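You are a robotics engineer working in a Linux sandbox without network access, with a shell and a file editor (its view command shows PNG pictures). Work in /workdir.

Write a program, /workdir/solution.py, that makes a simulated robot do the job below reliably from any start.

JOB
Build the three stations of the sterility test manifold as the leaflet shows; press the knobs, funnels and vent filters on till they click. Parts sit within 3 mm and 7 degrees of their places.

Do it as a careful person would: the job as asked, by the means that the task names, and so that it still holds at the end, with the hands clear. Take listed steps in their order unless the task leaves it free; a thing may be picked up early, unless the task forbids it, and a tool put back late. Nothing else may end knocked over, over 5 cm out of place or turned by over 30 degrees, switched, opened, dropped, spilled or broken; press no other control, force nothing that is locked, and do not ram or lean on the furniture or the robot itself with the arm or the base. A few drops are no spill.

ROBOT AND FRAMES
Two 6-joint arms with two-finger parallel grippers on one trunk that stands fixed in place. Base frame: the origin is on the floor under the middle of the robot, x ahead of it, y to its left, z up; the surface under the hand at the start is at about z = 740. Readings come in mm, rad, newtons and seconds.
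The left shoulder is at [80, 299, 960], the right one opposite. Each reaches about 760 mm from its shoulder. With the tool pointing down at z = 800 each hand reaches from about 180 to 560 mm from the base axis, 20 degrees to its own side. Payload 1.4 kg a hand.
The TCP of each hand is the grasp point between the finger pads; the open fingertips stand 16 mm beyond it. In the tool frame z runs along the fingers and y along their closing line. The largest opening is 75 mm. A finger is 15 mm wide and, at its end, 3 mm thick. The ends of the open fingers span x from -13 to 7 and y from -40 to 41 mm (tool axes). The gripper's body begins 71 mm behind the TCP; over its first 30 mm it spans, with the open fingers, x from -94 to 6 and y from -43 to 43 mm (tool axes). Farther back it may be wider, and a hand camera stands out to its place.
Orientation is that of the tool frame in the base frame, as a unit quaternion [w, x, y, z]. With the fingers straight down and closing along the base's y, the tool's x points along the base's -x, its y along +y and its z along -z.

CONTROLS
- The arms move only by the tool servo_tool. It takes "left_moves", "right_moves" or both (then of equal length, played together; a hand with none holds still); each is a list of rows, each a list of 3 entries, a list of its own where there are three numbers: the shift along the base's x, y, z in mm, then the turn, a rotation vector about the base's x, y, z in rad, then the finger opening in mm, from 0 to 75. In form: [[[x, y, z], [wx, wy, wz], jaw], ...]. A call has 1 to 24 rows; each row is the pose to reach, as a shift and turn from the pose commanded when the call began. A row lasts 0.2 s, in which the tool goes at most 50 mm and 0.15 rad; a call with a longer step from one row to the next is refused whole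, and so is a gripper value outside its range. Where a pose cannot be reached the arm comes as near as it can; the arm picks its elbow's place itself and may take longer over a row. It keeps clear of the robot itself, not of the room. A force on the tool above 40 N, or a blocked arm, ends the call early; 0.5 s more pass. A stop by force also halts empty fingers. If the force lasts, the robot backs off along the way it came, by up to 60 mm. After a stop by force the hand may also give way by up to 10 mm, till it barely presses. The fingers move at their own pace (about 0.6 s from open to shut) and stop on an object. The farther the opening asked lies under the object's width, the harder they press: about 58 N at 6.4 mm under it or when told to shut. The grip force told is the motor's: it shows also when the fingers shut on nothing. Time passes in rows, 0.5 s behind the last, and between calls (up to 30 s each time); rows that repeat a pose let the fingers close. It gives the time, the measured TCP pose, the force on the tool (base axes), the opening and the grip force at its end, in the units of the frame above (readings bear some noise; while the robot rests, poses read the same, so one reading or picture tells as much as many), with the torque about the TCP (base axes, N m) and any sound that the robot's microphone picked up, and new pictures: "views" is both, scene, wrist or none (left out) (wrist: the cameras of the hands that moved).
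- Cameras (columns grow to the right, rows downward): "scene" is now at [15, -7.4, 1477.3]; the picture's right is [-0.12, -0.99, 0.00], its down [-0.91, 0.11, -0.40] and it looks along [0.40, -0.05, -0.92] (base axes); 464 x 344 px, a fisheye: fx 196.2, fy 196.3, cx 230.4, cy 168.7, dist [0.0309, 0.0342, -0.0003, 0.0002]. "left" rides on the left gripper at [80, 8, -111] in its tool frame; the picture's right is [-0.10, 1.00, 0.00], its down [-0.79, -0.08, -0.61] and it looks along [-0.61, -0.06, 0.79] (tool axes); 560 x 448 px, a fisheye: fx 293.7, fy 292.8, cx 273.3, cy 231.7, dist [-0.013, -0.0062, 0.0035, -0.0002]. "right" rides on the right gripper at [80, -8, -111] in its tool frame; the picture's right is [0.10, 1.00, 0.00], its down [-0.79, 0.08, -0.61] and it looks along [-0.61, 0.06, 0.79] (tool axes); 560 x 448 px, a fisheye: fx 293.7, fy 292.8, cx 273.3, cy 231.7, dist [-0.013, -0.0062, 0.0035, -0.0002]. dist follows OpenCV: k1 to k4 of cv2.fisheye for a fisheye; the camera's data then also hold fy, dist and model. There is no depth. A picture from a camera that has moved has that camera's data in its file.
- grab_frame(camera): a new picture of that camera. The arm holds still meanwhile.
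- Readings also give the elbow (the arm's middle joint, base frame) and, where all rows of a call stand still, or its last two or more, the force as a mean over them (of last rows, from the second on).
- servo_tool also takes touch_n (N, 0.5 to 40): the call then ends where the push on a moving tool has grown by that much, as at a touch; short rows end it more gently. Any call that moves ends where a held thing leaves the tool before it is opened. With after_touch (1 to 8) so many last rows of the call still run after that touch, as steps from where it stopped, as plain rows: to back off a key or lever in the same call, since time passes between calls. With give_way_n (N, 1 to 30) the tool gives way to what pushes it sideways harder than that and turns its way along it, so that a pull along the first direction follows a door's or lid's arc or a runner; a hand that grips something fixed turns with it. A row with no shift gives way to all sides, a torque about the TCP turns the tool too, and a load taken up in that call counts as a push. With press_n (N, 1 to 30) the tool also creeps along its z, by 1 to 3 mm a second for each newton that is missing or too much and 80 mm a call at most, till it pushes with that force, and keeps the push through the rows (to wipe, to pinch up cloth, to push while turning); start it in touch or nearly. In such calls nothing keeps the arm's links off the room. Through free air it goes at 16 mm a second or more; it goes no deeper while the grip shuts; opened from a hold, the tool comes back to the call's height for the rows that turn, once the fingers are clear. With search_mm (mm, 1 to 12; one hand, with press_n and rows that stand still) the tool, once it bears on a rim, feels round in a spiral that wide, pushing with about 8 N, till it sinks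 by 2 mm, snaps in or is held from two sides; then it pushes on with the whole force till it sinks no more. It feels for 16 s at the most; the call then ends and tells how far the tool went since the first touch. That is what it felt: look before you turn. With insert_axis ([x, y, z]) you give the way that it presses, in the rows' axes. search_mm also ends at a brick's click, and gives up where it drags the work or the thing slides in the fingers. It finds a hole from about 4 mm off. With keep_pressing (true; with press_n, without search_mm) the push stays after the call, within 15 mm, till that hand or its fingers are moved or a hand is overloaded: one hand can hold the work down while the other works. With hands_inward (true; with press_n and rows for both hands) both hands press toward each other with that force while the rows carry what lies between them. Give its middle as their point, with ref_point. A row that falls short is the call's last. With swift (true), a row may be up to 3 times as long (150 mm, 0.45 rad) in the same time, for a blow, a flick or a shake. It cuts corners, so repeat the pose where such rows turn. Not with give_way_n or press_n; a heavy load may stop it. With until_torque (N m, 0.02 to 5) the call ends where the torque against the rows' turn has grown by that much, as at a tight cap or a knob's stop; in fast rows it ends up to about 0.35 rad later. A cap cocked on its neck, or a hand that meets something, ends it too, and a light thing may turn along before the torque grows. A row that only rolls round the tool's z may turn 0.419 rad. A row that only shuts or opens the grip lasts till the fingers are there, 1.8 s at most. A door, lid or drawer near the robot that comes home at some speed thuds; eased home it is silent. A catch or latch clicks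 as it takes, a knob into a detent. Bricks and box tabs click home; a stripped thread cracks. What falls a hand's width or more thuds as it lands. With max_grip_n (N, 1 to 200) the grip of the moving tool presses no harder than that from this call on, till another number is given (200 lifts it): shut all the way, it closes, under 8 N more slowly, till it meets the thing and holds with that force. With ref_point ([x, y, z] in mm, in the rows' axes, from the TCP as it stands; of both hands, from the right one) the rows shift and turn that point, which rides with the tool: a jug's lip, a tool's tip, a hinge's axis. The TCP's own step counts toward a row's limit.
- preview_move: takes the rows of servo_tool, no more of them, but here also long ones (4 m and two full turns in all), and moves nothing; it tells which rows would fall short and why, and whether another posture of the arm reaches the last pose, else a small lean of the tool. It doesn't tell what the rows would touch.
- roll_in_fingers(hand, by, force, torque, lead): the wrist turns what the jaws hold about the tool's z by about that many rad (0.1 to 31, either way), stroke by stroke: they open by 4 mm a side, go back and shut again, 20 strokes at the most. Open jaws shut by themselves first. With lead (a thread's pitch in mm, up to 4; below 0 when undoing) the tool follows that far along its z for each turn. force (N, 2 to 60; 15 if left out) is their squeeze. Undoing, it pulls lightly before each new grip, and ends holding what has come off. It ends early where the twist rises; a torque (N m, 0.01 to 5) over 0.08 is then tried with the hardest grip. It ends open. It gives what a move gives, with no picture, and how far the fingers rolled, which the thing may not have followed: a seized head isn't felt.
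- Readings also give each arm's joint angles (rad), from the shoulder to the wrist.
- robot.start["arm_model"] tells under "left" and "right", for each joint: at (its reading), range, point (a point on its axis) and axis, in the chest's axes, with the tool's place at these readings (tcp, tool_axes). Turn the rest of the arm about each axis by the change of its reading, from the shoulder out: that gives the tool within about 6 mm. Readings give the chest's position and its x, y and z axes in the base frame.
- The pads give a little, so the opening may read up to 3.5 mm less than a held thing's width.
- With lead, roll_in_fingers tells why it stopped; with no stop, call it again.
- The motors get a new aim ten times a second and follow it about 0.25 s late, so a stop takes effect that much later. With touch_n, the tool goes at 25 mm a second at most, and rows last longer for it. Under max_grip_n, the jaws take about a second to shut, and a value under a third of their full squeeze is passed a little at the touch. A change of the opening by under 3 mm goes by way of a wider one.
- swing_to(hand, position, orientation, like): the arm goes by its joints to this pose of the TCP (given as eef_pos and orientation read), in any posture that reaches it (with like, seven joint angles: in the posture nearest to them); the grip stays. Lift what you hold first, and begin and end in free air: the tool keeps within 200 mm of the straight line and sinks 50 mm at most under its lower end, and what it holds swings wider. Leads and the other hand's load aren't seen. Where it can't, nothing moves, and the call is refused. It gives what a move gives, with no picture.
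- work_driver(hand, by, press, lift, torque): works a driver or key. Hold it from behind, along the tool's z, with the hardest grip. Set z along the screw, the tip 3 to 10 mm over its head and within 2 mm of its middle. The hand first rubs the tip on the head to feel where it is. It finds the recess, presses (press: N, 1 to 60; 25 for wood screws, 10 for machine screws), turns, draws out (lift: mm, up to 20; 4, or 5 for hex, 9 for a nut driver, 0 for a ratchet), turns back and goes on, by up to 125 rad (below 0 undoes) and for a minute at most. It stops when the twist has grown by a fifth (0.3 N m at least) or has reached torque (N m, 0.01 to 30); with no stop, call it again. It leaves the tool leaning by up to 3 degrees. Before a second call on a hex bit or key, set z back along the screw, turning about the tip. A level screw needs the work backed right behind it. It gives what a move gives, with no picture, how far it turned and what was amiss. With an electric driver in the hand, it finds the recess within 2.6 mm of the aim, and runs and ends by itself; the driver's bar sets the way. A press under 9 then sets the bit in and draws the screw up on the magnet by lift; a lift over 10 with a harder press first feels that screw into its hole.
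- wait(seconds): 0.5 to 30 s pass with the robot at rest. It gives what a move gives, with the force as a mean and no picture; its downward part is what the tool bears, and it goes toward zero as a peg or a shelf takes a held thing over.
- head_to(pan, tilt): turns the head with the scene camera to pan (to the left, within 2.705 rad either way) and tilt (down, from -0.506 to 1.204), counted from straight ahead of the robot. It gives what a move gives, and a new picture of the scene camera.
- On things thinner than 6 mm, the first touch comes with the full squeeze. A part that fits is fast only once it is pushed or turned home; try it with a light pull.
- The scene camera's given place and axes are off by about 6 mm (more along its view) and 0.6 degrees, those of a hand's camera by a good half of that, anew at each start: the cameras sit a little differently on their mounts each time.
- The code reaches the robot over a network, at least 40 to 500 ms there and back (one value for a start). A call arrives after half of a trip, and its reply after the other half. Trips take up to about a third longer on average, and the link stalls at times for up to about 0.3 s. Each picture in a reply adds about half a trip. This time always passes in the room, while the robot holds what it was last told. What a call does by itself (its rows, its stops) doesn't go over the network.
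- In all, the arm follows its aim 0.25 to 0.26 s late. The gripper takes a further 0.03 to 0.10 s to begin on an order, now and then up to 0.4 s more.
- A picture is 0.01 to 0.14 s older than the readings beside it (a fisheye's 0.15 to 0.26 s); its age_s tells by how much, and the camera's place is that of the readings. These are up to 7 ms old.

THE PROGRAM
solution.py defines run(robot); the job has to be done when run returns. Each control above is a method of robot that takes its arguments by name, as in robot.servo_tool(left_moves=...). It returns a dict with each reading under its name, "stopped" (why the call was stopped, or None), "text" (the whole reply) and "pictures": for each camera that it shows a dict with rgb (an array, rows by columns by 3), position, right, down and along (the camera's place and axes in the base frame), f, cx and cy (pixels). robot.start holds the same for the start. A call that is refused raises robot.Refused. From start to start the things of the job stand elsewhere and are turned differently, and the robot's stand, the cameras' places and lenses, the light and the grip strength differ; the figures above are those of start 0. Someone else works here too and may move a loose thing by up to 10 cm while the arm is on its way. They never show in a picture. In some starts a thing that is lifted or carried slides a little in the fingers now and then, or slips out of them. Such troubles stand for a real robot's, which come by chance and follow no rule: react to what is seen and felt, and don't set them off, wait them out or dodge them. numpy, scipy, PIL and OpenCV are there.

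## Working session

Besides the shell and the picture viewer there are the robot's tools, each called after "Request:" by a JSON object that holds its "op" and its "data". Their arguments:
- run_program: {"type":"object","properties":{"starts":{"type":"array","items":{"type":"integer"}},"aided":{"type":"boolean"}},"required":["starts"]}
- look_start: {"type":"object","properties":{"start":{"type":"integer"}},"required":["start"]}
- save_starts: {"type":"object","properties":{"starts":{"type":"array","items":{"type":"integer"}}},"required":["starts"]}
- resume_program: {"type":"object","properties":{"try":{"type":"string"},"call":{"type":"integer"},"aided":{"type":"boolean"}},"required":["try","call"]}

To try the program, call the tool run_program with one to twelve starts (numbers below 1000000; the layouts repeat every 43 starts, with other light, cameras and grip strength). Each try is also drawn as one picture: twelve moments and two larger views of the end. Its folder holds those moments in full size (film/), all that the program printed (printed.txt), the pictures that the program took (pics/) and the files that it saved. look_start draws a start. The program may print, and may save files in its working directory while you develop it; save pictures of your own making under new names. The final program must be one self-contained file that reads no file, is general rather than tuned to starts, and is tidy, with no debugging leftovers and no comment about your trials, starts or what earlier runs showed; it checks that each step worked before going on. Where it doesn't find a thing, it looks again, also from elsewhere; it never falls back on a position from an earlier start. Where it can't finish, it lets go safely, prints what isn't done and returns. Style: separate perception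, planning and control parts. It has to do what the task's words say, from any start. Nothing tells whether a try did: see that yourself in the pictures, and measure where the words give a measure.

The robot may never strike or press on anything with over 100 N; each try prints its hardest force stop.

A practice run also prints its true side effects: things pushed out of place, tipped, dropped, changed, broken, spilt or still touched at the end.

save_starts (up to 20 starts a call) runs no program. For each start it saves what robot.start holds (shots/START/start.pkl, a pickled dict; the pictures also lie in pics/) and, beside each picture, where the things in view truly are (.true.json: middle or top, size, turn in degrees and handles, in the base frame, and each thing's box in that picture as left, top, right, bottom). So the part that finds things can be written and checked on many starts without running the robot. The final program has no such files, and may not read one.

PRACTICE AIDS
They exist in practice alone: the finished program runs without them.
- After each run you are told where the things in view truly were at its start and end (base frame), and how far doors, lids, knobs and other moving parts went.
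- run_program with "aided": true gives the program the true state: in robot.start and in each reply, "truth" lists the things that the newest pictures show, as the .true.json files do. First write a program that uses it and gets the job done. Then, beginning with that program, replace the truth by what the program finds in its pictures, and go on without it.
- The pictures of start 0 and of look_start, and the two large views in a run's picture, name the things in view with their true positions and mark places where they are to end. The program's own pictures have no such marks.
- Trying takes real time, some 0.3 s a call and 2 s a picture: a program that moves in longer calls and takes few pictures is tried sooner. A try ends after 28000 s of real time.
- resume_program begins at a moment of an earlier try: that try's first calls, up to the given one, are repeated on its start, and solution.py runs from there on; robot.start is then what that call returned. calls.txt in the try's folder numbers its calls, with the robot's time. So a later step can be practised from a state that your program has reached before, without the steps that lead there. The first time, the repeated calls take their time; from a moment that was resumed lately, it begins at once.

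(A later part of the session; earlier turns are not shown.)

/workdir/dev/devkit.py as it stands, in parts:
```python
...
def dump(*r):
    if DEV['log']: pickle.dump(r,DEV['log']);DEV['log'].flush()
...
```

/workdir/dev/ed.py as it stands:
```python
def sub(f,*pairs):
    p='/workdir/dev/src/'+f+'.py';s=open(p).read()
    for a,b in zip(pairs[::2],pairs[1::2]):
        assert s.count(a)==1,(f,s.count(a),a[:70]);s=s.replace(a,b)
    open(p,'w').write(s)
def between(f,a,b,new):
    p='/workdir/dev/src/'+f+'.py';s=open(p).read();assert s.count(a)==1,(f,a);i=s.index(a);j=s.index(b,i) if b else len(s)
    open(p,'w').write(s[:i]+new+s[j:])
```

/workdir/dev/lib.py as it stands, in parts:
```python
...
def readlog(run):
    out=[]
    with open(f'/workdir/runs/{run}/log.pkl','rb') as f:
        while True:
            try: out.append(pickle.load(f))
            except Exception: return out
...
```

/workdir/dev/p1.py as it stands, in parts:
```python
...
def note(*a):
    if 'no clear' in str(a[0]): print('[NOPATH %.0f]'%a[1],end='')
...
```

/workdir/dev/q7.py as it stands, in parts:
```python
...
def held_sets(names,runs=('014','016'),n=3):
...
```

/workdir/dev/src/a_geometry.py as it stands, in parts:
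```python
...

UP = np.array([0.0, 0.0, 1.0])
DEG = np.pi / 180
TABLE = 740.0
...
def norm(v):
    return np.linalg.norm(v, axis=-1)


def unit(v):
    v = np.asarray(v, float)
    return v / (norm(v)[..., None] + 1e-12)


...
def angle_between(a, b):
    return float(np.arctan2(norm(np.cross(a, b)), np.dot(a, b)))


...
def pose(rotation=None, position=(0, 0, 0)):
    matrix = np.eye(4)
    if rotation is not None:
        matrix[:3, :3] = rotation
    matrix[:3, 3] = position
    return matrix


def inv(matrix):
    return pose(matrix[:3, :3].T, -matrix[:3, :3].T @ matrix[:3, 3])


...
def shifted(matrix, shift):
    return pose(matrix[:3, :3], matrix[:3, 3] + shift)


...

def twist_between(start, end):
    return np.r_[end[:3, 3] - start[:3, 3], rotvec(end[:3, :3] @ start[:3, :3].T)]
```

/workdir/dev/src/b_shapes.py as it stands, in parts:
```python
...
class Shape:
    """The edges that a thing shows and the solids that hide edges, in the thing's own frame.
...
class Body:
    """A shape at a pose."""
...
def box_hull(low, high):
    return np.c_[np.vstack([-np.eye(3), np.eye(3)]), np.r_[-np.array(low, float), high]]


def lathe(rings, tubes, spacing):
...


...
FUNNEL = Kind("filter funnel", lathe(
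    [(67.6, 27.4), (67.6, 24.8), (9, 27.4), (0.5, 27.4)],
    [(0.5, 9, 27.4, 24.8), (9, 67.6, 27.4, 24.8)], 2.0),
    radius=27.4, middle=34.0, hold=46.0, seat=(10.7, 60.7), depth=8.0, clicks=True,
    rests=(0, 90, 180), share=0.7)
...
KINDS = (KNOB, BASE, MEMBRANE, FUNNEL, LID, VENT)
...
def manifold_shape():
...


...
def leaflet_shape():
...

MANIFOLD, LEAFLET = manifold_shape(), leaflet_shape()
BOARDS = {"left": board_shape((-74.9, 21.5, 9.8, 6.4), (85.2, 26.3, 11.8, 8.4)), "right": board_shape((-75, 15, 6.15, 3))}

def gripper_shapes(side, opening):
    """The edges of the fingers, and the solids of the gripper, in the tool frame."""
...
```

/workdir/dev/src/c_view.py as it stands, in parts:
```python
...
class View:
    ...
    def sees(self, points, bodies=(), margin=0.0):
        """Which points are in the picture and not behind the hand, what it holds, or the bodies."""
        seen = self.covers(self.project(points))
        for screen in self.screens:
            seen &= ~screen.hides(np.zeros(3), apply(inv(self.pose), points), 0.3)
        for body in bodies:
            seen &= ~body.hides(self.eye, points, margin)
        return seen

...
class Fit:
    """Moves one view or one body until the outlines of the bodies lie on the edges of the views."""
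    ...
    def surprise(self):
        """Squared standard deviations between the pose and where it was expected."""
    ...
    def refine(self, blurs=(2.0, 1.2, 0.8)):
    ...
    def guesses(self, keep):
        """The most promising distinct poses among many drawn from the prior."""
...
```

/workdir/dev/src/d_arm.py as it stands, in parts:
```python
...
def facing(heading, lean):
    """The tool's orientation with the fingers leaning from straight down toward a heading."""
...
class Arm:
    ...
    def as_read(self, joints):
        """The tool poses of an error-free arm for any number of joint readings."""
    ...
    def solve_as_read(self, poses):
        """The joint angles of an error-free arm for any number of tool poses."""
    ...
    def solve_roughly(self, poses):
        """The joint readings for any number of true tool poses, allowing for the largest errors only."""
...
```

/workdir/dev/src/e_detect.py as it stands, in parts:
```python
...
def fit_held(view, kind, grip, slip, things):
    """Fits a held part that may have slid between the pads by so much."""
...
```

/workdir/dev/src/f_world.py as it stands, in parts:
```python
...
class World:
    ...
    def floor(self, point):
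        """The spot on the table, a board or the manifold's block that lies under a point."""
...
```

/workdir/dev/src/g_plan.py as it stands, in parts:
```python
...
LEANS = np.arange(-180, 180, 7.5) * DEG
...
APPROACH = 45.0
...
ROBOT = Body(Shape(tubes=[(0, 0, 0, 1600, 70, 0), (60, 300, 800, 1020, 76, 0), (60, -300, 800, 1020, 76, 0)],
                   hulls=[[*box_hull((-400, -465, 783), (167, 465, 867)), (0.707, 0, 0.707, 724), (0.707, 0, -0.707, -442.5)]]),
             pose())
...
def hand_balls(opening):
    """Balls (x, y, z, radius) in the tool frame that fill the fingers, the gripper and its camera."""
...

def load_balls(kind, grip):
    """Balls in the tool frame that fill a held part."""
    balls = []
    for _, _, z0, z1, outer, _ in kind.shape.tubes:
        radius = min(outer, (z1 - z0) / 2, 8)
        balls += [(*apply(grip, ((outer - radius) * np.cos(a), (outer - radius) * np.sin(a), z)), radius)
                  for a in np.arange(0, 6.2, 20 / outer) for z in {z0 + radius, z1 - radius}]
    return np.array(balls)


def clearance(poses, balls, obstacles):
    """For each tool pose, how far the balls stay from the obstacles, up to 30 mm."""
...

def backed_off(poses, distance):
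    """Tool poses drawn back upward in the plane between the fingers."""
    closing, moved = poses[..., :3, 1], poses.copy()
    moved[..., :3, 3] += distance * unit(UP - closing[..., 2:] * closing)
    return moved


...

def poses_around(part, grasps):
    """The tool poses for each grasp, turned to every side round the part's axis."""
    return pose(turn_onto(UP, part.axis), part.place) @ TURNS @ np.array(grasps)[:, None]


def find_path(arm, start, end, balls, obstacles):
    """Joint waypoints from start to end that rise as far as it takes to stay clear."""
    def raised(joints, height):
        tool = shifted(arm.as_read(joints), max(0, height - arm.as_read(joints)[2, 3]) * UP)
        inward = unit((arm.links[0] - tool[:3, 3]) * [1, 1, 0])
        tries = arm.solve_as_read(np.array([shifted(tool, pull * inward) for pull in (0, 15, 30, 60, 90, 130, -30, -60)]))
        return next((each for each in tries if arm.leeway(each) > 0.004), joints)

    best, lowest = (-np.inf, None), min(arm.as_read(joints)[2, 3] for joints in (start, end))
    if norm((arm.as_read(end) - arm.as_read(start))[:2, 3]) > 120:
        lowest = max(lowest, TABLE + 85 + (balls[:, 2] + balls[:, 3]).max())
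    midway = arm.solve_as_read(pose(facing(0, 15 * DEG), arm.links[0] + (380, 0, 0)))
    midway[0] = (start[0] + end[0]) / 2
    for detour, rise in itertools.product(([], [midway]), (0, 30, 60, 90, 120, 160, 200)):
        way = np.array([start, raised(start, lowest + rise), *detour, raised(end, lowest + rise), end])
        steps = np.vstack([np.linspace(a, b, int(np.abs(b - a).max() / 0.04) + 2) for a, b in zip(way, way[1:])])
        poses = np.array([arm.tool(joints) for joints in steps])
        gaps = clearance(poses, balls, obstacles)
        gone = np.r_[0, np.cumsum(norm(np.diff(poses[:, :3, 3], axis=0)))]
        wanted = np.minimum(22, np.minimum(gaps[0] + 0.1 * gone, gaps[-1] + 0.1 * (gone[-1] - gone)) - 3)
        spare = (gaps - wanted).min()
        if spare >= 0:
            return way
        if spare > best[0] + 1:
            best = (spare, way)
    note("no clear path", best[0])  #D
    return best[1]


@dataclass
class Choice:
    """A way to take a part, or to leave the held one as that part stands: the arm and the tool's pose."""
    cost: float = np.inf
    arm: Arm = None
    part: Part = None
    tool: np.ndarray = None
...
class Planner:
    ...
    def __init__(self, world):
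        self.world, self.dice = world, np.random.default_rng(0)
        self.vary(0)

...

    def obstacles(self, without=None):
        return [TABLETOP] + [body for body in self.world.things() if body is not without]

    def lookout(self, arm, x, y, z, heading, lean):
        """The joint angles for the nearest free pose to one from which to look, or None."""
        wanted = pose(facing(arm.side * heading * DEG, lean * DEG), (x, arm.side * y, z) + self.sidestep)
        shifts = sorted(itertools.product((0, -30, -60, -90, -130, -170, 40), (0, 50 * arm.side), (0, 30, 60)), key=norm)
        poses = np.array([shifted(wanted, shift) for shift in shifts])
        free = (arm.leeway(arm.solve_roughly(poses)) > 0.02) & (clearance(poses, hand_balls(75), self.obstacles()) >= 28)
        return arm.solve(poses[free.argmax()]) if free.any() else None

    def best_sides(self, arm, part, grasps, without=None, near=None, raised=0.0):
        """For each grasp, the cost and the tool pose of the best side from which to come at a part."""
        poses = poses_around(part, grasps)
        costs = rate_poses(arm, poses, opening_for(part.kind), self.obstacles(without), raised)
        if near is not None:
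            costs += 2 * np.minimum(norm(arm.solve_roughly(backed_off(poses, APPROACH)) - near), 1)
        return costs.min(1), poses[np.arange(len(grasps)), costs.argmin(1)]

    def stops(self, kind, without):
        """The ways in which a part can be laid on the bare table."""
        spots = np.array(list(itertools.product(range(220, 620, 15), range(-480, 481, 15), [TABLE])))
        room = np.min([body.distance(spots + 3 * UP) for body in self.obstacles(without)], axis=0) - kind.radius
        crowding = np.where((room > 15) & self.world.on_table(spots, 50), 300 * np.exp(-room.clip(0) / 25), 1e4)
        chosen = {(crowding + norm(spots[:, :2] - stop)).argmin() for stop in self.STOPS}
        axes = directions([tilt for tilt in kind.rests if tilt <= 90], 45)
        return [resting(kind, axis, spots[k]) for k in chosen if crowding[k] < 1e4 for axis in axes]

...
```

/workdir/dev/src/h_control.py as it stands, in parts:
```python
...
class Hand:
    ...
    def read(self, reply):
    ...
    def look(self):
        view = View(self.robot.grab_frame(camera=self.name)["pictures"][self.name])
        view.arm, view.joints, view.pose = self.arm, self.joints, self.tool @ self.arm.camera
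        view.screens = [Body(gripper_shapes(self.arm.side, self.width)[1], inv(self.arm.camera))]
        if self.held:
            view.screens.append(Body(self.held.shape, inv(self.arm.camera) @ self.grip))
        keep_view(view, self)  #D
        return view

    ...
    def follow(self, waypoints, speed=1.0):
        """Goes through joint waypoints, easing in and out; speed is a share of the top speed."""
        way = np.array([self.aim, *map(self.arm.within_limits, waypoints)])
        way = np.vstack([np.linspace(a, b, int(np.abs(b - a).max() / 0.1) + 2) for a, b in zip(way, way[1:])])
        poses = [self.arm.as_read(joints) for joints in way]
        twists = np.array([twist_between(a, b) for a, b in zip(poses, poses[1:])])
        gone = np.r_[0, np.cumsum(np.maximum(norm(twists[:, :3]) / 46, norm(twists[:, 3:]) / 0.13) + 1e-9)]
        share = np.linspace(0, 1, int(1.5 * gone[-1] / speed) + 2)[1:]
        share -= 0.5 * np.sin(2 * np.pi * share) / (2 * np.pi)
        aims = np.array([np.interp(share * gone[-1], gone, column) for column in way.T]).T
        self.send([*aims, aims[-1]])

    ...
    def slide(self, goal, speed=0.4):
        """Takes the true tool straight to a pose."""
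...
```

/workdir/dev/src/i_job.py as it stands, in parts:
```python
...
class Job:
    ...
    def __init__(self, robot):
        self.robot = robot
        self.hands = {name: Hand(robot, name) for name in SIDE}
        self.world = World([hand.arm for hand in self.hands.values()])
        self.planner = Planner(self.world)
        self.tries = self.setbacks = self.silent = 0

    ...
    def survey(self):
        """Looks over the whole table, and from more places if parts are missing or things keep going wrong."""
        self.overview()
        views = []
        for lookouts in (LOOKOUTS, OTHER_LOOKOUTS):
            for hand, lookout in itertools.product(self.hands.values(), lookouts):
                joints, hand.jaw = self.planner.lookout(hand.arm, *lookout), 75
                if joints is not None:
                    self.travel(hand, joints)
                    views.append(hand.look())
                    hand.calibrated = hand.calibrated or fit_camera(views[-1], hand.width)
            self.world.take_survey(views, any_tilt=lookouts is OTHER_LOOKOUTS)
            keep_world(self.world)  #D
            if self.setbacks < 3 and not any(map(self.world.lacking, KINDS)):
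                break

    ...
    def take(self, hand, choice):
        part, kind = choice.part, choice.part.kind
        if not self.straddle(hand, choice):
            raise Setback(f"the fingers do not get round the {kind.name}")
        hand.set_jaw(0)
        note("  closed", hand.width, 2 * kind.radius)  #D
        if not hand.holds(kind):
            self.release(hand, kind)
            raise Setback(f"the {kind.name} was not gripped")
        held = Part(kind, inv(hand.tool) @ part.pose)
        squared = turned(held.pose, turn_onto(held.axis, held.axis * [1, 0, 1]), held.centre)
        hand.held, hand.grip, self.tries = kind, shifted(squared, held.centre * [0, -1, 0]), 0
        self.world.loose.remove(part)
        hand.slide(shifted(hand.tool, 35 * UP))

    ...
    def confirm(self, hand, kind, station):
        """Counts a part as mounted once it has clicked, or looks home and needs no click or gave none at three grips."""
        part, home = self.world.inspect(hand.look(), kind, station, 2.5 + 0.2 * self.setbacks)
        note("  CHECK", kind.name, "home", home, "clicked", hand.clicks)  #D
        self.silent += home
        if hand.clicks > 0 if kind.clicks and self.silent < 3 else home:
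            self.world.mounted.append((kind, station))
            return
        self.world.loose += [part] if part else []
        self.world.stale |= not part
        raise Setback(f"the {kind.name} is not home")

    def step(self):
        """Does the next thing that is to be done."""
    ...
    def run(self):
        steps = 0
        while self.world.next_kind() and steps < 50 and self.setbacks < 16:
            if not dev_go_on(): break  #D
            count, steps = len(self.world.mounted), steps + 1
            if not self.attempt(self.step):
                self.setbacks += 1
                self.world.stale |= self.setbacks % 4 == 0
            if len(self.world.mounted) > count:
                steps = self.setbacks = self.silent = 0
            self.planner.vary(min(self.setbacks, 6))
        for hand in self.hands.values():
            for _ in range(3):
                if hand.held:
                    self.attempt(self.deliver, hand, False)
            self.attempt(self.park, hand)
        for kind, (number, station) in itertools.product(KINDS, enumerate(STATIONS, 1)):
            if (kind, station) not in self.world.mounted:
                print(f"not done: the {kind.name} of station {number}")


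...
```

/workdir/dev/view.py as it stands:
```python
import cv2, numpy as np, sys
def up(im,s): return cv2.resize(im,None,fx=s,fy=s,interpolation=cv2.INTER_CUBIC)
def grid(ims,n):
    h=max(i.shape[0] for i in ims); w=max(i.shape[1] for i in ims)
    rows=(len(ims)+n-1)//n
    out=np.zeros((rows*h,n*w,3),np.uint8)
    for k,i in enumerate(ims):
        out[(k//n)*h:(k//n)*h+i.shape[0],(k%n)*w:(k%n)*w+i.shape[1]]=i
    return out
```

```bash
cd /workdir/dev; cat > /tmp/e1.py <<'E'
from ed import *
sub('a_geometry','UP = np.array([0.0, 0.0, 1.0])','AHEAD, UP = np.array([1.0, 0.0, 0.0]), np.array([0.0, 0.0, 1.0])')
between('g_plan','def backed_off','def poses_around','''def rising(places):
    """The way up from each place; near the robot's beam it slants away from that."""
    return UP + np.clip((235 - places[..., :1]) / 70, 0, 0.7) * AHEAD


def backed_off(poses, distance):
    """Tool poses drawn back upward in the plane between the fingers."""
    closing, way, moved = poses[..., :3, 1], rising(poses[..., :3, 3]), poses.copy()
    moved[..., :3, 3] += distance * unit(way - (way * closing).sum(-1, keepdims=True) * closing)
    return moved


def rate_poses(arm, poses, opening, obstacles, raised=0.0):
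    """A cost for taking or leaving a part with the tool at each pose; infinite where it cannot be done."""
    shape, poses = poses.shape[:-2], poses.reshape(-1, 4, 4)
    joints, over = arm.solve_roughly(poses), arm.solve_roughly(backed_off(poses, APPROACH))
    leeway = np.minimum(arm.leeway(joints), arm.leeway(over))
    slant = np.arccos(np.clip(-poses[:, 2, 2], -1, 1))
    costs = (3 * np.exp(-np.maximum(leeway, 0) / 0.15) + 0.25 * joints[:, 5] ** 2 + (slant / (40 * DEG)) ** 4
             + 3 * poses[:, 2, 1] ** 2)
    costs[(leeway < 0.05) | (slant > 70 * DEG)] = np.inf
    balls = hand_balls(opening)
    body, with_sight = balls[:, 2] < -65, np.vstack([balls, sight_balls(opening)])
    checks = [(arm.as_read(each), with_sight, [ROBOT], 2.5) for each in (joints, over)]
    checks += [(backed_off(poses, distance), balls[group], obstacles, weight) for group, distance, weight
               in ((~body, raised, 1.5), (~body, raised + 8, 5), (body, 0, 10), (..., APPROACH, 2))]
    for tools, group, bodies, weight in checks:
        alive = np.flatnonzero(costs < np.inf)
        gaps = clearance(tools[alive], group, bodies)
        costs[alive] += np.where(gaps < 0.5, np.inf, weight * np.exp(-np.maximum(gaps, 0) / 5))
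    return costs.reshape(shape)


''')
sub('g_plan','def load_balls','''def sight_balls(opening):
    """Balls in the tool frame along the camera's view of what lies between the fingers."""
    return np.linspace((80, 0, -111, -10), (5, 0, 25, opening / 2 - 8), 9)


def load_balls''')
between('g_plan','def find_path','@dataclass','''def find_path(arm, start, end, balls, obstacles):
    """Joint waypoints from start to end that rise as far as it takes to stay clear."""
    def raised(joints, height):
        tool = shifted(arm.as_read(joints), max(0, height - arm.as_read(joints)[2, 3]) * UP)
        inward = unit((arm.links[0] - tool[:3, 3]) * [1, 1, 0])
        poses = np.array([shifted(tool, pull * inward + push * AHEAD)
                          for pull in (0, 15, 30, 60, 90, 130, -30, -60) for push in (0, 15, 30, 60)])
        tries, room = arm.solve_as_read(poses), min(10, clearance(arm.as_read(joints[None]), balls, [ROBOT])[0] - 0.1)
        return next(iter(tries[(arm.leeway(tries) > 0.004) & (clearance(poses, balls, [ROBOT]) > room)]), joints)

    def spare(poses, bodies, room, slack):
        gaps = clearance(poses, balls, bodies)
        gone = np.r_[0, np.cumsum(norm(np.diff(poses[:, :3, 3], axis=0)))]
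        return (gaps - np.minimum(room, np.minimum(gaps[0] + 0.1 * gone, gaps[-1] + 0.1 * (gone[-1] - gone)) - slack)).min()

    best, lowest = (-np.inf, None), min(arm.as_read(joints)[2, 3] for joints in (start, end))
    if norm((arm.as_read(end) - arm.as_read(start))[:2, 3]) > 120:
        lowest = max(lowest, TABLE + 85 + (balls[:, 2] + balls[:, 3]).max())
    midway = arm.solve_as_read(pose(facing(0, 15 * DEG), arm.links[0] + (380, 0, 0)))
    midway[0] = (start[0] + end[0]) / 2
    own_room = clearance(arm.as_read(np.array([start, end])), balls, [ROBOT]).min(initial=10) - 2
    for detour, rise in itertools.product(([], [midway]), (0, 30, 60, 90, 120, 160, 200)):
        way = np.array([start, raised(start, lowest + rise), *detour, raised(end, lowest + rise), end])
        steps = np.vstack([np.linspace(a, b, int(np.abs(b - a).max() / 0.04) + 2) for a, b in zip(way, way[1:])])
        least = min(spare(np.array([arm.tool(joints) for joints in steps]), obstacles, 22, 3),
                    clearance(arm.as_read(steps), balls, [ROBOT]).min() - own_room)
        if least >= 0:
            return way
        if least > best[0] + 1:
            best = (least, way)
    note("no clear path", best[0])  #D
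    return best[1]


''')
sub('g_plan','''    def spare(poses, bodies, room, slack):
        gaps = clearance(poses, balls, bodies)
        gone = np.r_[0, np.cumsum(norm(np.diff(poses[:, :3, 3], axis=0)))]
        return (gaps - np.minimum(room, np.minimum(gaps[0] + 0.1 * gone, gaps[-1] + 0.1 * (gone[-1] - gone)) - slack)).min()
''','''    def spare(steps):
        """By how much the steps keep more distance than they should; near the ends they need less."""
        poses = np.array([arm.tool(joints) for joints in steps])
        gaps, own = clearance(poses, balls, obstacles), clearance(arm.as_read(steps), balls, [ROBOT])
        gone = np.r_[0, np.cumsum(norm(np.diff(poses[:, :3, 3], axis=0)))]
        wanted = np.minimum(22, np.minimum(gaps[0] + 0.1 * gone, gaps[-1] + 0.1 * (gone[-1] - gone)) - 3)
        return min((gaps - wanted).min(), own.min() + 2 - min(own[0], own[-1], 12))
''','''    own_room = clearance(arm.as_read(np.array([start, end])), balls, [ROBOT]).min(initial=10) - 2
''','','''        steps = np.vstack([np.linspace(a, b, int(np.abs(b - a).max() / 0.04) + 2) for a, b in zip(way, way[1:])])
        least = min(spare(np.array([arm.tool(joints) for joints in steps]), obstacles, 22, 3),
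                    clearance(arm.as_read(steps), balls, [ROBOT]).min() - own_room)
''','''        least = spare(filled_in(way, 0.04))
''',
'''        free = (arm.leeway(arm.solve_roughly(poses)) > 0.02) & (clearance(poses, hand_balls(75), self.obstacles()) >= 28)
''','''        joints, balls = arm.solve_roughly(poses), hand_balls(75)
        free = ((arm.leeway(joints) > 0.02) & (clearance(poses, balls, self.obstacles()) >= 28)
                & (clearance(arm.as_read(joints), balls, [ROBOT]) >= 8))
''',
'range(220, 620, 15)','range(250, 620, 15)',
'for body in self.obstacles(without)], axis=0)','for body in self.obstacles(without)[1:]], axis=0)')
sub('a_geometry','def twist_between','''def filled_in(way, step):
    """Waypoints with more between them, so that no coordinate changes by more than a step."""
    return np.vstack([np.linspace(a, b, int(np.abs(b - a).max() / step) + 2) for a, b in zip(way, way[1:])])


def twist_between''')
sub('h_control','''        way = np.array([self.aim, *map(self.arm.within_limits, waypoints)])
        way = np.vstack([np.linspace(a, b, int(np.abs(b - a).max() / 0.1) + 2) for a, b in zip(way, way[1:])])
        poses = [self.arm.as_read(joints) for joints in way]
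''','''        way = filled_in([self.aim, *map(self.arm.within_limits, waypoints)], 0.1)
        poses = self.arm.as_read(way)
''','''        gone = np.r_[0, np.cumsum(np.maximum(norm(twists[:, :3]) / 46, norm(twists[:, 3:]) / 0.13) + 1e-9)]
''','''        rows = np.c_[norm(twists[:, :3]) / 46, norm(twists[:, 3:]) / 0.13, np.abs(np.diff(way, axis=0)) / 0.14].max(1)
        gone = np.r_[0, np.cumsum(rows + 1e-9)]
''','''        view.screens = [Body(gripper_shapes(self.arm.side, self.width)[1], inv(self.arm.camera))]
''','''        opening = 2 * self.held.radius + 2 if self.held else self.width
        view.screens = [Body(BEAM, inv(view.pose)), Body(gripper_shapes(self.arm.side, opening)[1], inv(self.arm.camera))]
''')
sub('b_shapes','MANIFOLD, LEAFLET = manifold_shape(), leaflet_shape()','MANIFOLD, LEAFLET = manifold_shape(), leaflet_shape()\nBEAM = Shape(hulls=[box_hull((-400, -455, 795), (158, 455, 856))])  # that bears the robot\'s arms')
sub('c_view','not behind the hand, what it holds, or the bodies','not behind the robot, what it holds, or the bodies')
between('g_plan','        self.vary(0)','    def obstacles','''        self.vary([])

    def vary(self, failures):
        """Takes the postures in which steps have failed, and makes sure that the same is not tried again and again."""
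        self.failures = failures
        self.whims = self.dice.uniform(0, min(len(failures), 3), (len(self.world.arms), len(LEANS)))
        self.sidestep = self.dice.uniform(-1, 1, 3) * min(len(failures), 2) * [20, 20, 5]

''')
sub('g_plan','''        if near is not None:
            costs += 2 * np.minimum(norm(arm.solve_roughly(backed_off(poses, APPROACH)) - near), 1)
''','''        over = arm.solve_roughly(backed_off(poses, APPROACH))
        costs += sum(3 * np.exp(-(norm(over - postures[arm]) / 0.5) ** 2) for postures in self.failures)
        if near is not None:
            costs += 2 * np.minimum(norm(over - near), 1)
''')
sub('i_job','self.tries = self.setbacks = self.silent = 0','self.tries, self.silent, self.failures = 0, 0, []',
'if self.setbacks < 3 and','if len(self.failures) < 3 and','0.2 * self.setbacks','0.2 * len(self.failures)','self.setbacks < 16','len(self.failures) < 16',
'''                self.setbacks += 1
                self.world.stale |= self.setbacks % 4 == 0
''','''                self.failures.append({hand.arm: hand.joints for hand in self.hands.values()})
                self.world.stale |= len(self.failures) % 4 == 0
''','steps = self.setbacks = self.silent = 0','steps, self.silent, self.failures = 0, 0, []','self.planner.vary(min(self.setbacks, 6))','self.planner.vary(self.failures)',
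'hand.slide(shifted(hand.tool, 35 * UP))','''on_bare_table = self.world.floor(part.centre)[2] == TABLE
        hand.slide(shifted(hand.tool, 35 * (rising(part.centre) if on_bare_table else UP)))''')
E
python3 - < /tmp/e1.py; cat > /tmp/x2.py <<'E'
exec(open('lib.py').read())
for s in (3,7,21,22):
    W=[r[2] for r in readlog(f'016_start{s}') if r[0]=='world' and len(r[2][3])>=17]
    pickle.dump(W[0],open(f'/tmp/world{s}.pkl','wb'))
E
python3 - < /tmp/x2.py; (python3 p1.py 3 6 15 8 1 4 12 16 > /tmp/o1 &  python3 p1.py 17 18 20 23 27 7 21 22 >/tmp/o2; wait); cat /tmp/o1 /tmp/o2
```

```text
start 3: knL1 knL3 knR7(t1 s31>30) baL0 baL1 baL5(t1 s23>22) diL3 diL6(t2 s21>23) diL9(t0 s30>30) fuR0 fuL0 fuR0 liR2 liR2 liR2 veR2 veR2 veR5(t3 s18>15) 9 s
start 6: knL1 knL3 knL5(t1 s24>22) baL0 baL1 baL2 diR2 diL3 diL3 fuR0 fuR1 fuR7(t0 s15>15) liR2 liR2 liR2 veR2 veR5(t4 s19>15) veR9(t2 s28>30) 9 s
start 15: knL1 knL2 knL4 baL0 baL1 baL9(t46 s25>23)STOP[295. 435.]t45 baL1 diR2 diL2 diL3 fuR0 fuR0 fuR0 liR2 liR2 liR10(t1 s34>32) veR2 veR2 veR6(t5 s25>22) 14 s
start 8: knL1 knL1 knL1 baL0 baL0 baR3 diL2 diL2 diL3 fuR0 fuR2 fuR4 liR2 liR2 liR6(t1 s23>22) veR2 veR2 veR5(t34 s15>23) 8 s
start 1: knR1 knR1 knL6(t3 s42>45) baL1 baL1 baL3 diL3 diR3 diL4 fuR0 fuR1 fuR1 liR2 liR2 liR3 veR2 veR3 veR4 6 s
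start 4: knR1 knL1 knL4 baL0 baR1 baL1 diL2 diL3 diL4(t2 s23>22) fuR0 fuR1 fuR1 liR2 liR2 liL2 veR2 veR3 veR13(t35 s41>39)STOP[265.  -0.]t36 veR3 13 s
start 12: knL1 knL1 knR22(t179 s52>38)STOP[ 340. -465.]t90 knR9(t90 s22>1)STOP[ 295. -195.]t67 knR4 baL1 baL1 baL2 diL2 diL3 diL6(t2 s35>38) fuR0 fuR2 fuR2 liR2 liR2 liR3 veR2 veL2 veR3 26 s
start 16: knL1 knR1 knR2 baL0 baL1 baL6(t45 s24>23)STOP[340.  90.]t45 baL1 diL2 diL2 diL4 fuR0 fuR1 fuR1 liR2 liR2 liR3 veR2 veR3 veR6(t34 s12>23) 10 s
start 17: knL1 knL1 knL1 baL1 baL1 baL19(t3 s58>55) diL3 diL3 diL12(t2 s45>48) fuL1 fuR2 fuL3 liR4 liR6(t0 s45>45) liR7(t0 s15>15)STOP[415.  30.]t0 liL2 veL2 veR4(t5 s33>38) veR8(t5 s49>45) 19 s
start 18: knR1 knL1 knL2 baL1 baR1 baL4 diR2 diL3 diL4(t1 s29>30) fuR0 fuR1 fuR1 liR2 liR2 liR3 veR3 veR3 veR4(t7 s37>30) 6 s
start 20: knR1 knR1 knL1 baL1 baL2 baL6(t3 s43>45) diR3 diL3 diL4(t1 s31>30) fuR0 fuR1 fuR1 liR2 liR2 liR3 veR3 veR3 veR6(t31 s6>30) 7 s
start 23: knL1 knL1 knL4(t3 s23>22) baL1 baL1 baL3 diL2 diL2 diL2 fuR0 fuR1 fuR7(t0 s23>22) liR2 liR2 liL3 veR3 veR3 veL6(t1 s23>22) 8 s
start 27: knL1 knL1 knL2 baL1 baL1 baL5(t1 s44>45) diL2 diL2 diL3 fuR1 fuR1 fuR4 liR2 liR3 liR7(t5 s12>7)STOP[295. -15.]t0 liL2 veR2 veR3 veL6(t9 s43>37) 14 s
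start 7: knR1 knR1 knL4(t1 s36>38) baL1 baL3 baL5(t0 s45>45) diL3 diL3 diL5(t16 s44>30) fuR0 fuR1 fuR2 liR2 liR2 liR3 veR2 veR5(t7 s36>30) 
  STUCK vent filter []
6 s
start 21: knL1 knL1 knL2 baL0 baL1 baL2 diL2 diL3 [NOPATH -0][NOPATH -2]diL16(t2 s50>53) fuL0 fuR1 fuR3 liR3 liL3 liR4 veL2 veL3 veL5(t6 s35>30) 10 s
start 22: knL1 knL4 knL6(t4 s42>45) baL1 baR1 baL2 diL3 diL4 diL5(t3 s35>38) fuR3 fuR3 fuR5(t12 s33>45) liL3 liR3 liL4(t8 s39>37) veR3 veR5(t4 s39>37) veR9(t4 s4>0)STOP[ 340. -195.]t0 veL3 10 s
```

```bash
cd /workdir/dev; cat > q8.py <<'E'
__name__='x';exec(open('q7.py').read())
name=sys.argv[1];H=held_sets([k.name for k in KINDS if name in k.name],n=3);print(len(H))
def mk(mode):
    def search(self,keep=3):
        results=[];G=self.guesses(keep)
        if mode==0: T=[(g,(2.0,1.2,0.8)) for g in [self.prior,*G]]
        if mode==1: T=[(self.prior,(2.0,1.2,0.8))]+[(g,(1.2,0.8)) for g in [self.prior,*G]]
        if mode==2: T=[(self.prior,(2.0,1.2,0.8))]+[(g,(1.0,0.8)) for g in [self.prior,*G]]
        if mode==3: T=[(g,b) for g in [self.prior,*G] for b in ((2.0,1.2,0.8),(1.0,0.8))]
        for g,b in T:
            self.free.pose=g;self.refine(b);results.append((self.score*min(1,self.count/30)-0.002*self.surprise(),self.free.pose))
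        self.free.pose=max(results,key=lambda r:r[0])[1];return self.refine((0.8,))
    return search
def test(tag):
    D=[];S=[];F=[];t0=time.time()
    for run,k,g,V in H:
        seq=[g]
        for i,(v,O) in enumerate(V):
            f=fit_held(v,k,seq[-1],1.0 if i else 2.5,O);seq.append(inv(v.pose@inv(v.arm.camera))@f.free.pose);S.append(f.score)
        F.append([norm(seq[-1][:3,3]-g[:3,3]),angle_between(seq[-1][:3,2],g[:3,2])/DEG])
        D+=[[norm(a[:3,3]-b[:3,3]),angle_between(a[:3,2],b[:3,2])/DEG] for a,b in zip(seq[1:],seq[2:])]
    print(tag,'score',np.percentile(S,[0,10,50]),round(np.mean(S),3),'step',np.percentile(D,[50,90,100],axis=0).T.ravel(),'total',np.percentile(F,[50,90,100],axis=0).T.ravel(),round(time.time()-t0))
if __name__=='x':
  exec(sys.argv[2])
E
(python3 q8.py "filter funnel" "
for m in range(4): Fit.search=mk(m);test(m)" > /tmp/o1 & python3 q8.py "filter funnel" "
Fit.search=mk(3)
for z,r in ((0.5,24.8),(0.5,24.2),(1,25.3)):
    FUNNEL.shape=lathe([(67.6, 27.4), (67.6, 24.8), (9, 27.4), (0.5, 27.4),(z,r)],[(z, 9, 27.4, r), (9, 67.6, 27.4, max(r,24.8))],2.0);test((z,r))" > /tmp/o2; wait); cat /tmp/o1 /tmp/o2
```

```text
28
0 score [0.46 0.5  0.55] 0.548 step [0.16 0.38 3.01 0.07 0.28 2.89] total [1.64 3.21 4.22 0.7  1.94 2.29] 10
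1 score [0.45 0.5  0.55] 0.548 step [0.17 0.34 3.01 0.07 0.26 2.89] total [1.24 3.21 4.2  0.73 2.06 2.28] 3
2 score [0.45 0.49 0.55] 0.548 step [0.18 0.4  2.99 0.08 0.35 2.88] total [1.67 3.21 4.21 0.75 2.06 2.29] 3
3 score [0.45 0.49 0.55] 0.548 step [0.18 0.39 2.97 0.08 0.35 2.88] total [1.66 3.21 4.2  0.75 2.06 2.27] 5
28
(0.5, 24.8) score [0.45 0.51 0.55] 0.55 step [0.17 0.37 2.97 0.08 0.26 2.88] total [1.9  3.29 5.75 0.75 2.06 3.8 ] 12
(0.5, 24.2) score [0.45 0.51 0.55] 0.549 step [0.17 0.37 2.97 0.08 0.27 2.88] total [1.9  3.29 5.59 0.75 2.06 4.05] 5
(1, 25.3) score [0.46 0.5  0.55] 0.548 step [0.16 0.34 2.96 0.07 0.24 2.87] total [2.02 3.21 5.94 0.75 2.13 3.07] 5
```

```bash
cd /workdir/dev; python3 q8.py "filter funnel" "
ims=[]
for run,k,g,V in H:
    v,O=V[0];T=v.pose@inv(v.arm.camera)
    Fit.search=lambda s:s.refine((0.8,0.8));a=fit_held(v,k,g,1.0,O);Fit.search=mk(3);f=fit_held(v,k,g,2.5,O)
    d=lambda f:np.r_[apply(inv(T),f.free.place)-g[:3,3],angle_between((T@g)[:3,2],f.free.axis)/DEG].round(1)
    print(run,v.number,round(a.score,2),d(a),round(f.score,2),d(f),round(np.arctan2(g[0,2],-g[2,2])/DEG))
    if norm(d(f)[:3])>2.8 and len(ims)<4: ims+=[draw(v,[x.free],4,crop=1,size=560,gamma=.7) for x in (a,f)]
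cv2.imwrite('../v/a.png',grid(ims,2))
"; python3 st.py 016 | tail -30
```

```text
28
014_start12 318 0.5 [ 0.2  0.1 -0.3  0.2] 0.54 [ 0.2  0.1 -2.3  0.8] -15
014_start12 344 0.47 [-0.   0.6 -0.4  0.7] 0.56 [-0.4  0.3 -3.   1.7] -31
014_start12 371 0.54 [ 0.5  0.3 -0.8  0.1] 0.59 [-0.1  0.2 -3.1  2.1] -30
014_start16 570 0.56 [-0.4  0.3 -0.3  0.4] 0.57 [-0.3  0.3 -2.6  1.3] -16
014_start16 596 0.5 [-0.4 -0.  -1.1  0.4] 0.53 [-0.5 -0.  -1.8  0.9] -23
014_start16 627 0.48 [-0.6  0.1 -0.1  0.2] 0.49 [-0.7  0.1 -0.1  0.2] -30
014_start17 327 0.48 [ 0.4 -0.1 -0.3  0.2] 0.48 [ 0.4 -0.1 -0.4  0.2] -22
014_start17 364 0.52 [ 0.5 -0.1 -0.1  0.5] 0.52 [ 0.5 -0.1 -0.1  0.5] -30
014_start17 393 0.45 [ 0.6 -0.5 -0.4  1.5] 0.47 [ 0.5 -0.5 -0.2  1.9] -39
014_start4 330 0.5 [ 0.5  0.2 -0.7  0.4] 0.53 [ 0.3  0.4 -2.9  1. ] -23
014_start4 354 0.57 [ 0.3 -0.1 -0.7  0.2] 0.56 [ 0.3 -0.1 -0.8  0.2] -8
014_start4 381 0.58 [0.1 0.2 0.4 0.6] 0.58 [0.1 0.2 0.5 0.6] -15
016_start1 303 0.55 [-0.1  0.3  0.   0.3] 0.56 [-0.1  0.3 -1.9  0.7] -15
016_start1 329 0.57 [ 0.1  0.1 -1.1  0.2] 0.57 [ 0.2  0.1 -1.2  0.3] -15
016_start1 355 0.61 [ 0.1 -0.3 -0.1  0.3] 0.61 [ 0.1 -0.3 -0.1  0.3] -29
016_start21 296 0.51 [ 0.1 -0.1 -0.7  0.3] 0.53 [ 0.2 -0.1 -1.7  0.8] -15
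016_start21 322 0.51 [0.2 0.2 0.4 0.1] 0.51 [0.2 0.2 0.5 0.1] -29
016_start21 387 0.48 [-1.3  0.1  0.5  0.1] 0.53 [-0.6  0.   2.2  2.1] -37
016_start22 373 0.49 [0.  0.3 0.  0.4] 0.48 [0.  0.4 0.  0.4] -36
016_start22 406 0.56 [ 0.3  0.1 -0.1  0.1] 0.56 [ 0.3  0.1 -0.1  0.1] -37
016_start22 433 0.63 [-1.1  0.2  0.3  0.6] 0.62 [-1.1  0.2  0.3  0.6] -44
016_start7 339 0.52 [-0.   0.1 -0.4  0.5] 0.52 [-0.   0.1 -0.5  0.5] -14
016_start7 364 0.5 [-0.6  0.2 -0.5  0.1] 0.56 [-1.2  0.3 -2.7  2.1] -30
016_start7 396 0.51 [-0.2  0.1 -0.9  0.1] 0.52 [-0.2  0.1 -1.1  0.2] -37
016_start8 279 0.52 [ 0.5 -0.2 -0.1  0. ] 0.52 [ 0.5 -0.2 -0.2  0. ] -15
016_start8 374 0.44 [-0.4 -0.1  0.4  0.7] 0.53 [ 4.5 -0.6 -0.9  2.6] 12
016_start8 399 0.5 [ 0.1 -0.  -0.2  0.4] 0.51 [-0.3  0.1 -0.4  0.3] 31
016_start8 510 0.54 [-0.4 -0.4  0.1  0.4] 0.54 [-0.4 -0.4  0.1  0.4] -22
take [ 0.15 -0.16 -0.11] [0.77 0.35 1.21] -6.39 3.29
117 mean [-0.22  0.53 -0.57  0.11  0.24  0.83] sd [1.18 1.2  1.65 1.03 0.8  2.49]
[-0.22  0.06] 0.9971518855108876
[0.11 0.18] 0.7870043009604117
[-0.23  0.69] 2.458879797765132
knob 23 in 19 lat [ 0.26 -0.14] [0.84 0.37]
    ('6_start1', '[75 171s') [-1.31  0.45  0.95] [ 3.   -0.41 14.59]
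    ('_start21', '[99 200s') [-0.04 -0.8  -2.66] [ 0.62 -0.05 12.95]
    ('6_start7', '[141 287s') [1.21 0.47 4.04] [-0.48 -0.02 13.57]
    ('6_start8', '[50 140s') [ 0.4   0.65 -0.39] [-0.35 -0.74 13.2 ]
base 17 in 15 lat [0.53 0.02] [0.54 0.26]
    ('6_start7', '[178 333s') [-0.22 -0.21  1.68] [ 1.07  0.26 18.18]
    ('6_start7', '[232 403s') [-0.25  0.13  0.85] [ 1.55 -0.03 19.84]
disc 16 in 14 lat [0.51 0.05] [0.46 0.43]
funnel 19 in 14 lat [ 0.8  -0.35] [1.52 1.38]
    ('_start22', '[413 765s') [-1.89  0.07 -0.06] [0.27 0.12 5.95]
    ('6_start8', '[406 817s') [-0.61  0.17  0.64] [1.45 1.57 8.01]
    ('6_start8', '[428 850s') [ 0.58 -0.43  7.63] [ 3.28 -3.48 18.32]
    ('6_start8', '[450 881s') [1.31 1.77 7.64] [ 4.53 -3.2  18.21]
    ('6_start8', '[481 925s') [ 0.38 -0.14  7.75] [ 4.27 -3.11 18.32]
lid 15 in 10 lat [0.2  0.18] [0.6  0.44]
    ('_start22', '[467 852s') [-0.66  0.03 -0.05] [0.89 0.25 7.  ]
    ('_start22', '[531 958s') [-0.35  1.16  0.36] [-0.02 -0.06  5.62]
    ('6_start7', '[454 697s') [-2.02  0.58 -2.52] [0.61 0.08 7.36]
    ('6_start7', '[482 730s') [-0.76 -0.23  0.91] [1.13 0.26 5.72]
    ('6_start8', '[567 1073s') [-0.24 -0.28 -2.54] [ 1.13 -0.65  5.02]
vent 15 in 12 lat [ 0.34 -0.02] [0.76 0.51]
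    ('6_start1', '[527 881s') [-1.22  1.13 -1.67] [0.69 0.38 7.15]
    ('_start22', '[560 1003s') [-0.84  0.47 -0.33] [0.16 0.49 6.8 ]
    ('6_start7', '[568 842s') [-2.    0.3  -0.01] [0.75 0.37 6.39]
```

View /workdir/v/a.png

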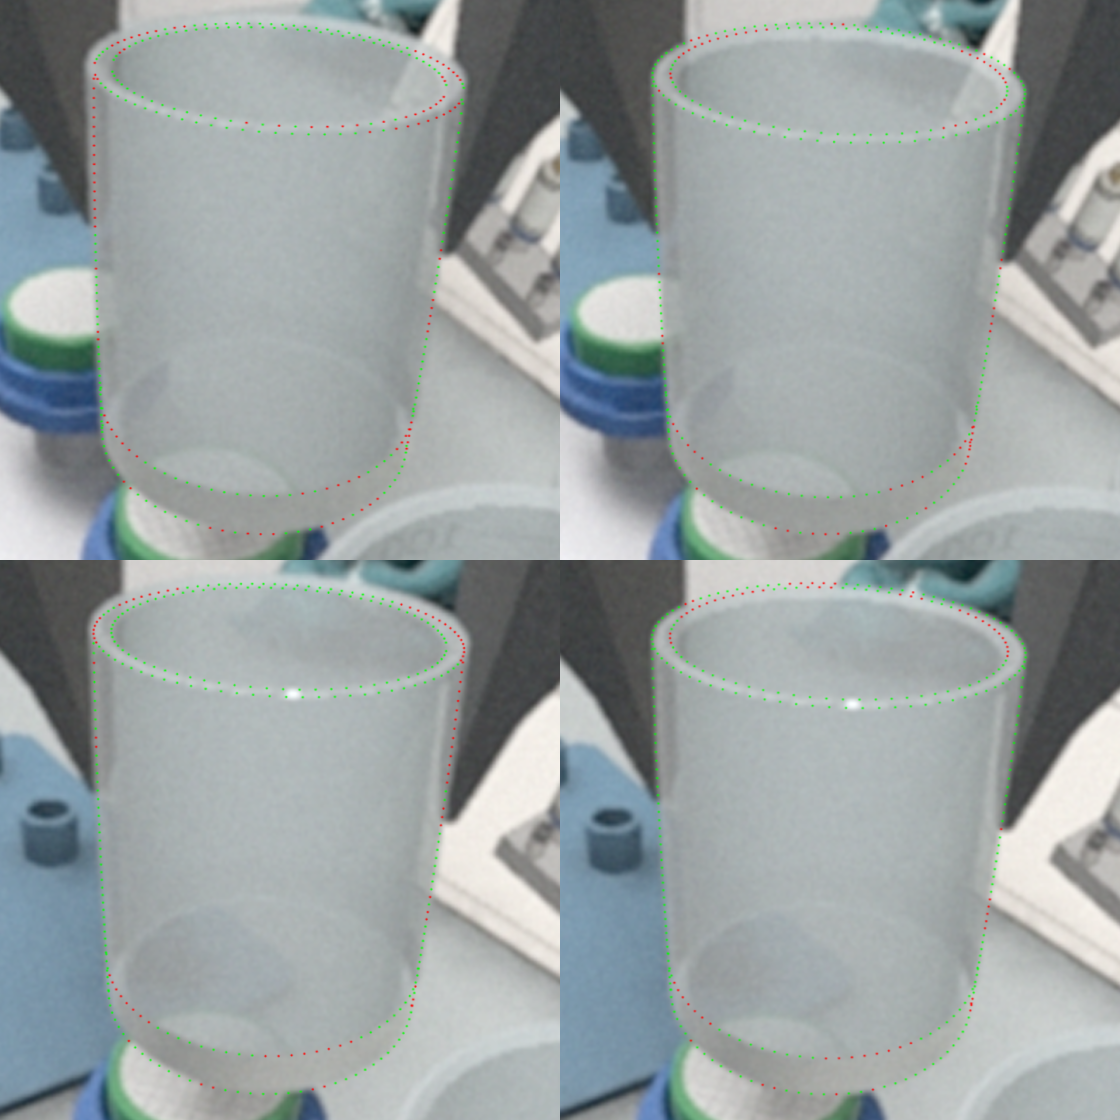

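```bash
cd /workdir/dev; cat > /tmp/f.txt <<'E'
Fit.search=mk(1)
def go(ro,rt,ri,zt,rc):
    FUNNEL.shape=lathe([(zt, rt), (zt, ri), (9, rc), (0.5, rc)],[(0.5, 9, rc, ri), (9, zt-(ro>rt), ro, ri),(zt-1,zt,rt,ri)],2.0);test((ro,rt,ri,zt,rc))
E
(python3 q8.py "filter funnel" "$(cat /tmp/f.txt)
for a in ((27.4,27.4,24.8,67.6,27.4),(27.7,27.7,24.8,67.6,27.4),(28,28,24.8,67.6,27.4),(28,28,25.2,67.6,27.4),(28,28,25.2,67.6,28),(28,27.5,25,67.6,27.4),(28.3,28.3,25.4,67.6,27.4)): go(*a)" > /tmp/o1 & python3 q8.py "filter funnel" "$(cat /tmp/f.txt)
for a in ((27.7,27.7,25.1,67.6,27.7),(27.7,27.7,25.1,67.6,27.4),(27.7,27.7,25.1,68.4,27.4),(27.4,27.4,24.8,68.6,27.4),(27.4,27.4,24.8,69.6,27.4),(27.7,27.7,25.1,66.8,27.4),(27.7,27.7,25.1,67.6,27.0)): go(*a)" > /tmp/o2; wait); cat /tmp/o1 /tmp/o2
```

```text
28
(27.4, 27.4, 24.8, 67.6, 27.4) score [0.45 0.5  0.55] 0.548 step [0.17 0.34 3.01 0.07 0.26 2.89] total [1.24 3.21 4.2  0.73 2.06 2.28] 10
(27.7, 27.7, 24.8, 67.6, 27.4) score [0.46 0.52 0.57] 0.568 step [0.13 0.35 1.18 0.08 0.24 1.03] total [1.23 2.27 3.94 0.68 2.24 2.38] 3
(28, 28, 24.8, 67.6, 27.4) score [0.46 0.52 0.57] 0.568 step [0.12 0.32 0.46 0.1  0.2  0.34] total [1.53 2.67 3.19 0.97 2.49 2.76] 3
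(28, 28, 25.2, 67.6, 27.4) score [0.48 0.52 0.57] 0.569 step [0.13 0.31 0.5  0.1  0.2  0.36] total [1.8  3.09 3.33 1.21 2.62 2.67] 3
(28, 28, 25.2, 67.6, 28) score [0.46 0.5  0.55] 0.555 step [0.12 0.43 1.36 0.09 0.23 1.17] total [2.34 3.42 3.97 0.85 2.37 2.43] 3
(28, 27.5, 25, 67.6, 27.4) score [0.47 0.51 0.57] 0.566 step [0.12 0.31 1.55 0.09 0.21 1.42] total [ 1.93  3.22 12.18  1.04  2.33 11.24] 3
(28.3, 28.3, 25.4, 67.6, 27.4) score [0.47 0.51 0.57] 0.556 step [0.13 0.28 0.39 0.11 0.22 0.35] total [2.33 3.65 3.94 1.72 2.86 2.99] 3
28
(27.7, 27.7, 25.1, 67.6, 27.7) score [0.47 0.5  0.55] 0.549 step [0.15 0.37 2.78 0.09 0.32 2.77] total [1.49 2.61 3.41 0.58 2.22 2.32] 10
(27.7, 27.7, 25.1, 67.6, 27.4) score [0.48 0.5  0.57] 0.561 step [0.17 0.68 2.8  0.09 0.49 2.78] total [1.16 2.35 4.3  0.74 2.33 2.4 ] 3
(27.7, 27.7, 25.1, 68.4, 27.4) score [0.46 0.5  0.56] 0.557 step [0.14 0.36 2.9  0.09 0.26 2.81] total [1.53 3.31 3.8  0.56 1.69 2.29] 3
(27.4, 27.4, 24.8, 68.6, 27.4) score [0.45 0.49 0.54] 0.543 step [0.16 0.38 3.24 0.1  0.28 2.99] total [1.5  3.32 5.05 1.11 2.34 3.23] 3
(27.4, 27.4, 24.8, 69.6, 27.4) score [0.42 0.47 0.53] 0.525 step [0.2  0.49 4.12 0.12 0.3  3.5 ] total [1.24 3.31 8.12 1.44 2.61 7.03] 3
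(27.7, 27.7, 25.1, 66.8, 27.4) score [0.48 0.5  0.57] 0.562 step [0.15 0.45 1.71 0.08 0.28 1.6 ] total [1.2  2.11 3.08 1.18 2.56 2.63] 3
(27.7, 27.7, 25.1, 67.6, 27.0) score [0.48 0.51 0.57] 0.563 step [0.13 0.31 1.13 0.09 0.28 0.82] total [1.41 2.32 3.14 1.21 2.5  2.58] 3
```

```bash
cd /workdir/dev; cat > /tmp/f.txt <<'E'
Fit.search=mk(1)
def go(ro,rl,ri,zt,zc,zb,rb):
    FUNNEL.shape=lathe([(zt, ro), (zt, ri), (zc, rl), (zb, rb),(zb,24.8)],[(zb, zc, rb, 24.8), (zc, 30, rl, ri),(30,zt,ro,ri)],2.0);test((ro,rl,ri,zt,zc,zb,rb))
E
(python3 q8.py "filter funnel" "$(cat /tmp/f.txt)
for a in ((27.8,27.8,24.8,67.6,9,0.5,27.4),(27.8,27.5,24.8,67.6,9,0.5,27.4),(27.8,27.8,24.8,67.6,9.7,0.5,27.4),(27.8,27.8,24.8,67.6,9.7,1.2,27.8),(27.8,27.5,24.5,67.6,9,0.5,27.4),(27.8,27.5,24.8,68,9,0.5,27.4)): go(*a)" > /tmp/o1 & python3 q8.py "filter funnel" "$(cat /tmp/f.txt)
for a in ((28,28,24.8,68,10,0.5,27.4),(28,27.6,24.8,68,9.5,0.5,27.4),(28,27.6,25,68,9,0,27.2),(27.8,27.5,24.8,68,9.5,0.5,27.4),(27.8,27.5,24.8,68,8.5,0.5,27.4),(27.8,27.2,24.8,68,9,0.5,27.2)): go(*a)" > /tmp/o2; wait); cat /tmp/o1 /tmp/o2
```

```text
28
(27.8, 27.8, 24.8, 67.6, 9, 0.5, 27.4) score [0.44 0.5  0.56] 0.554 step [0.13 0.33 1.07 0.09 0.19 0.84] total [1.27 2.75 3.81 0.7  2.32 3.93] 10
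(27.8, 27.5, 24.8, 67.6, 9, 0.5, 27.4) score [0.46 0.51 0.56] 0.559 step [0.11 0.33 0.97 0.08 0.21 0.84] total [1.21 2.56 3.96 0.71 2.33 3.93] 3
(27.8, 27.8, 24.8, 67.6, 9.7, 0.5, 27.4) score [0.46 0.51 0.56] 0.559 step [0.12 0.31 0.88 0.08 0.2  0.78] total [1.13 2.57 3.85 0.76 2.32 3.93] 3
(27.8, 27.8, 24.8, 67.6, 9.7, 1.2, 27.8) score [0.46 0.5  0.56] 0.558 step [0.13 0.4  0.63 0.09 0.21 0.55] total [1.14 2.65 3.79 0.75 2.34 3.97] 3
(27.8, 27.5, 24.5, 67.6, 9, 0.5, 27.4) score [0.45 0.5  0.56] 0.558 step [0.13 0.31 0.96 0.1  0.28 0.56] total [1.26 2.41 4.02 0.55 2.27 3.94] 3
(27.8, 27.5, 24.8, 68, 9, 0.5, 27.4) score [0.46 0.5  0.55] 0.552 step [0.19 0.52 2.01 0.11 0.43 2.17] total [1.5  3.13 3.81 0.59 2.26 3.9 ] 3
28
(28, 28, 24.8, 68, 10, 0.5, 27.4) score [0.45 0.5  0.56] 0.556 step [0.1  0.27 0.59 0.09 0.18 0.51] total [1.96 3.2  3.99 0.78 2.38 4.01] 10
(28, 27.6, 24.8, 68, 9.5, 0.5, 27.4) score [0.45 0.51 0.56] 0.558 step [0.11 0.31 0.64 0.09 0.24 0.51] total [1.79 3.12 3.99 0.81 2.4  4.01] 3
(28, 27.6, 25, 68, 9, 0, 27.2) score [0.46 0.51 0.55] 0.553 step [0.12 0.31 0.86 0.09 0.25 0.42] total [2.1  3.45 4.1  0.89 2.4  4.01] 3
(27.8, 27.5, 24.8, 68, 9.5, 0.5, 27.4) score [0.45 0.5  0.56] 0.555 step [0.13 0.44 1.57 0.09 0.27 1.77] total [1.44 3.01 3.81 0.66 2.25 3.9 ] 3
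(27.8, 27.5, 24.8, 68, 8.5, 0.5, 27.4) score [0.45 0.49 0.55] 0.543 step [0.17 0.5  2.18 0.12 0.33 2.25] total [1.5  3.29 3.81 0.54 2.25 3.9 ] 3
(27.8, 27.2, 24.8, 68, 9, 0.5, 27.2) score [0.45 0.5  0.55] 0.547 step [0.2  0.64 1.9  0.13 0.5  2.14] total [1.44 2.88 3.81 0.75 2.32 3.9 ] 3
```

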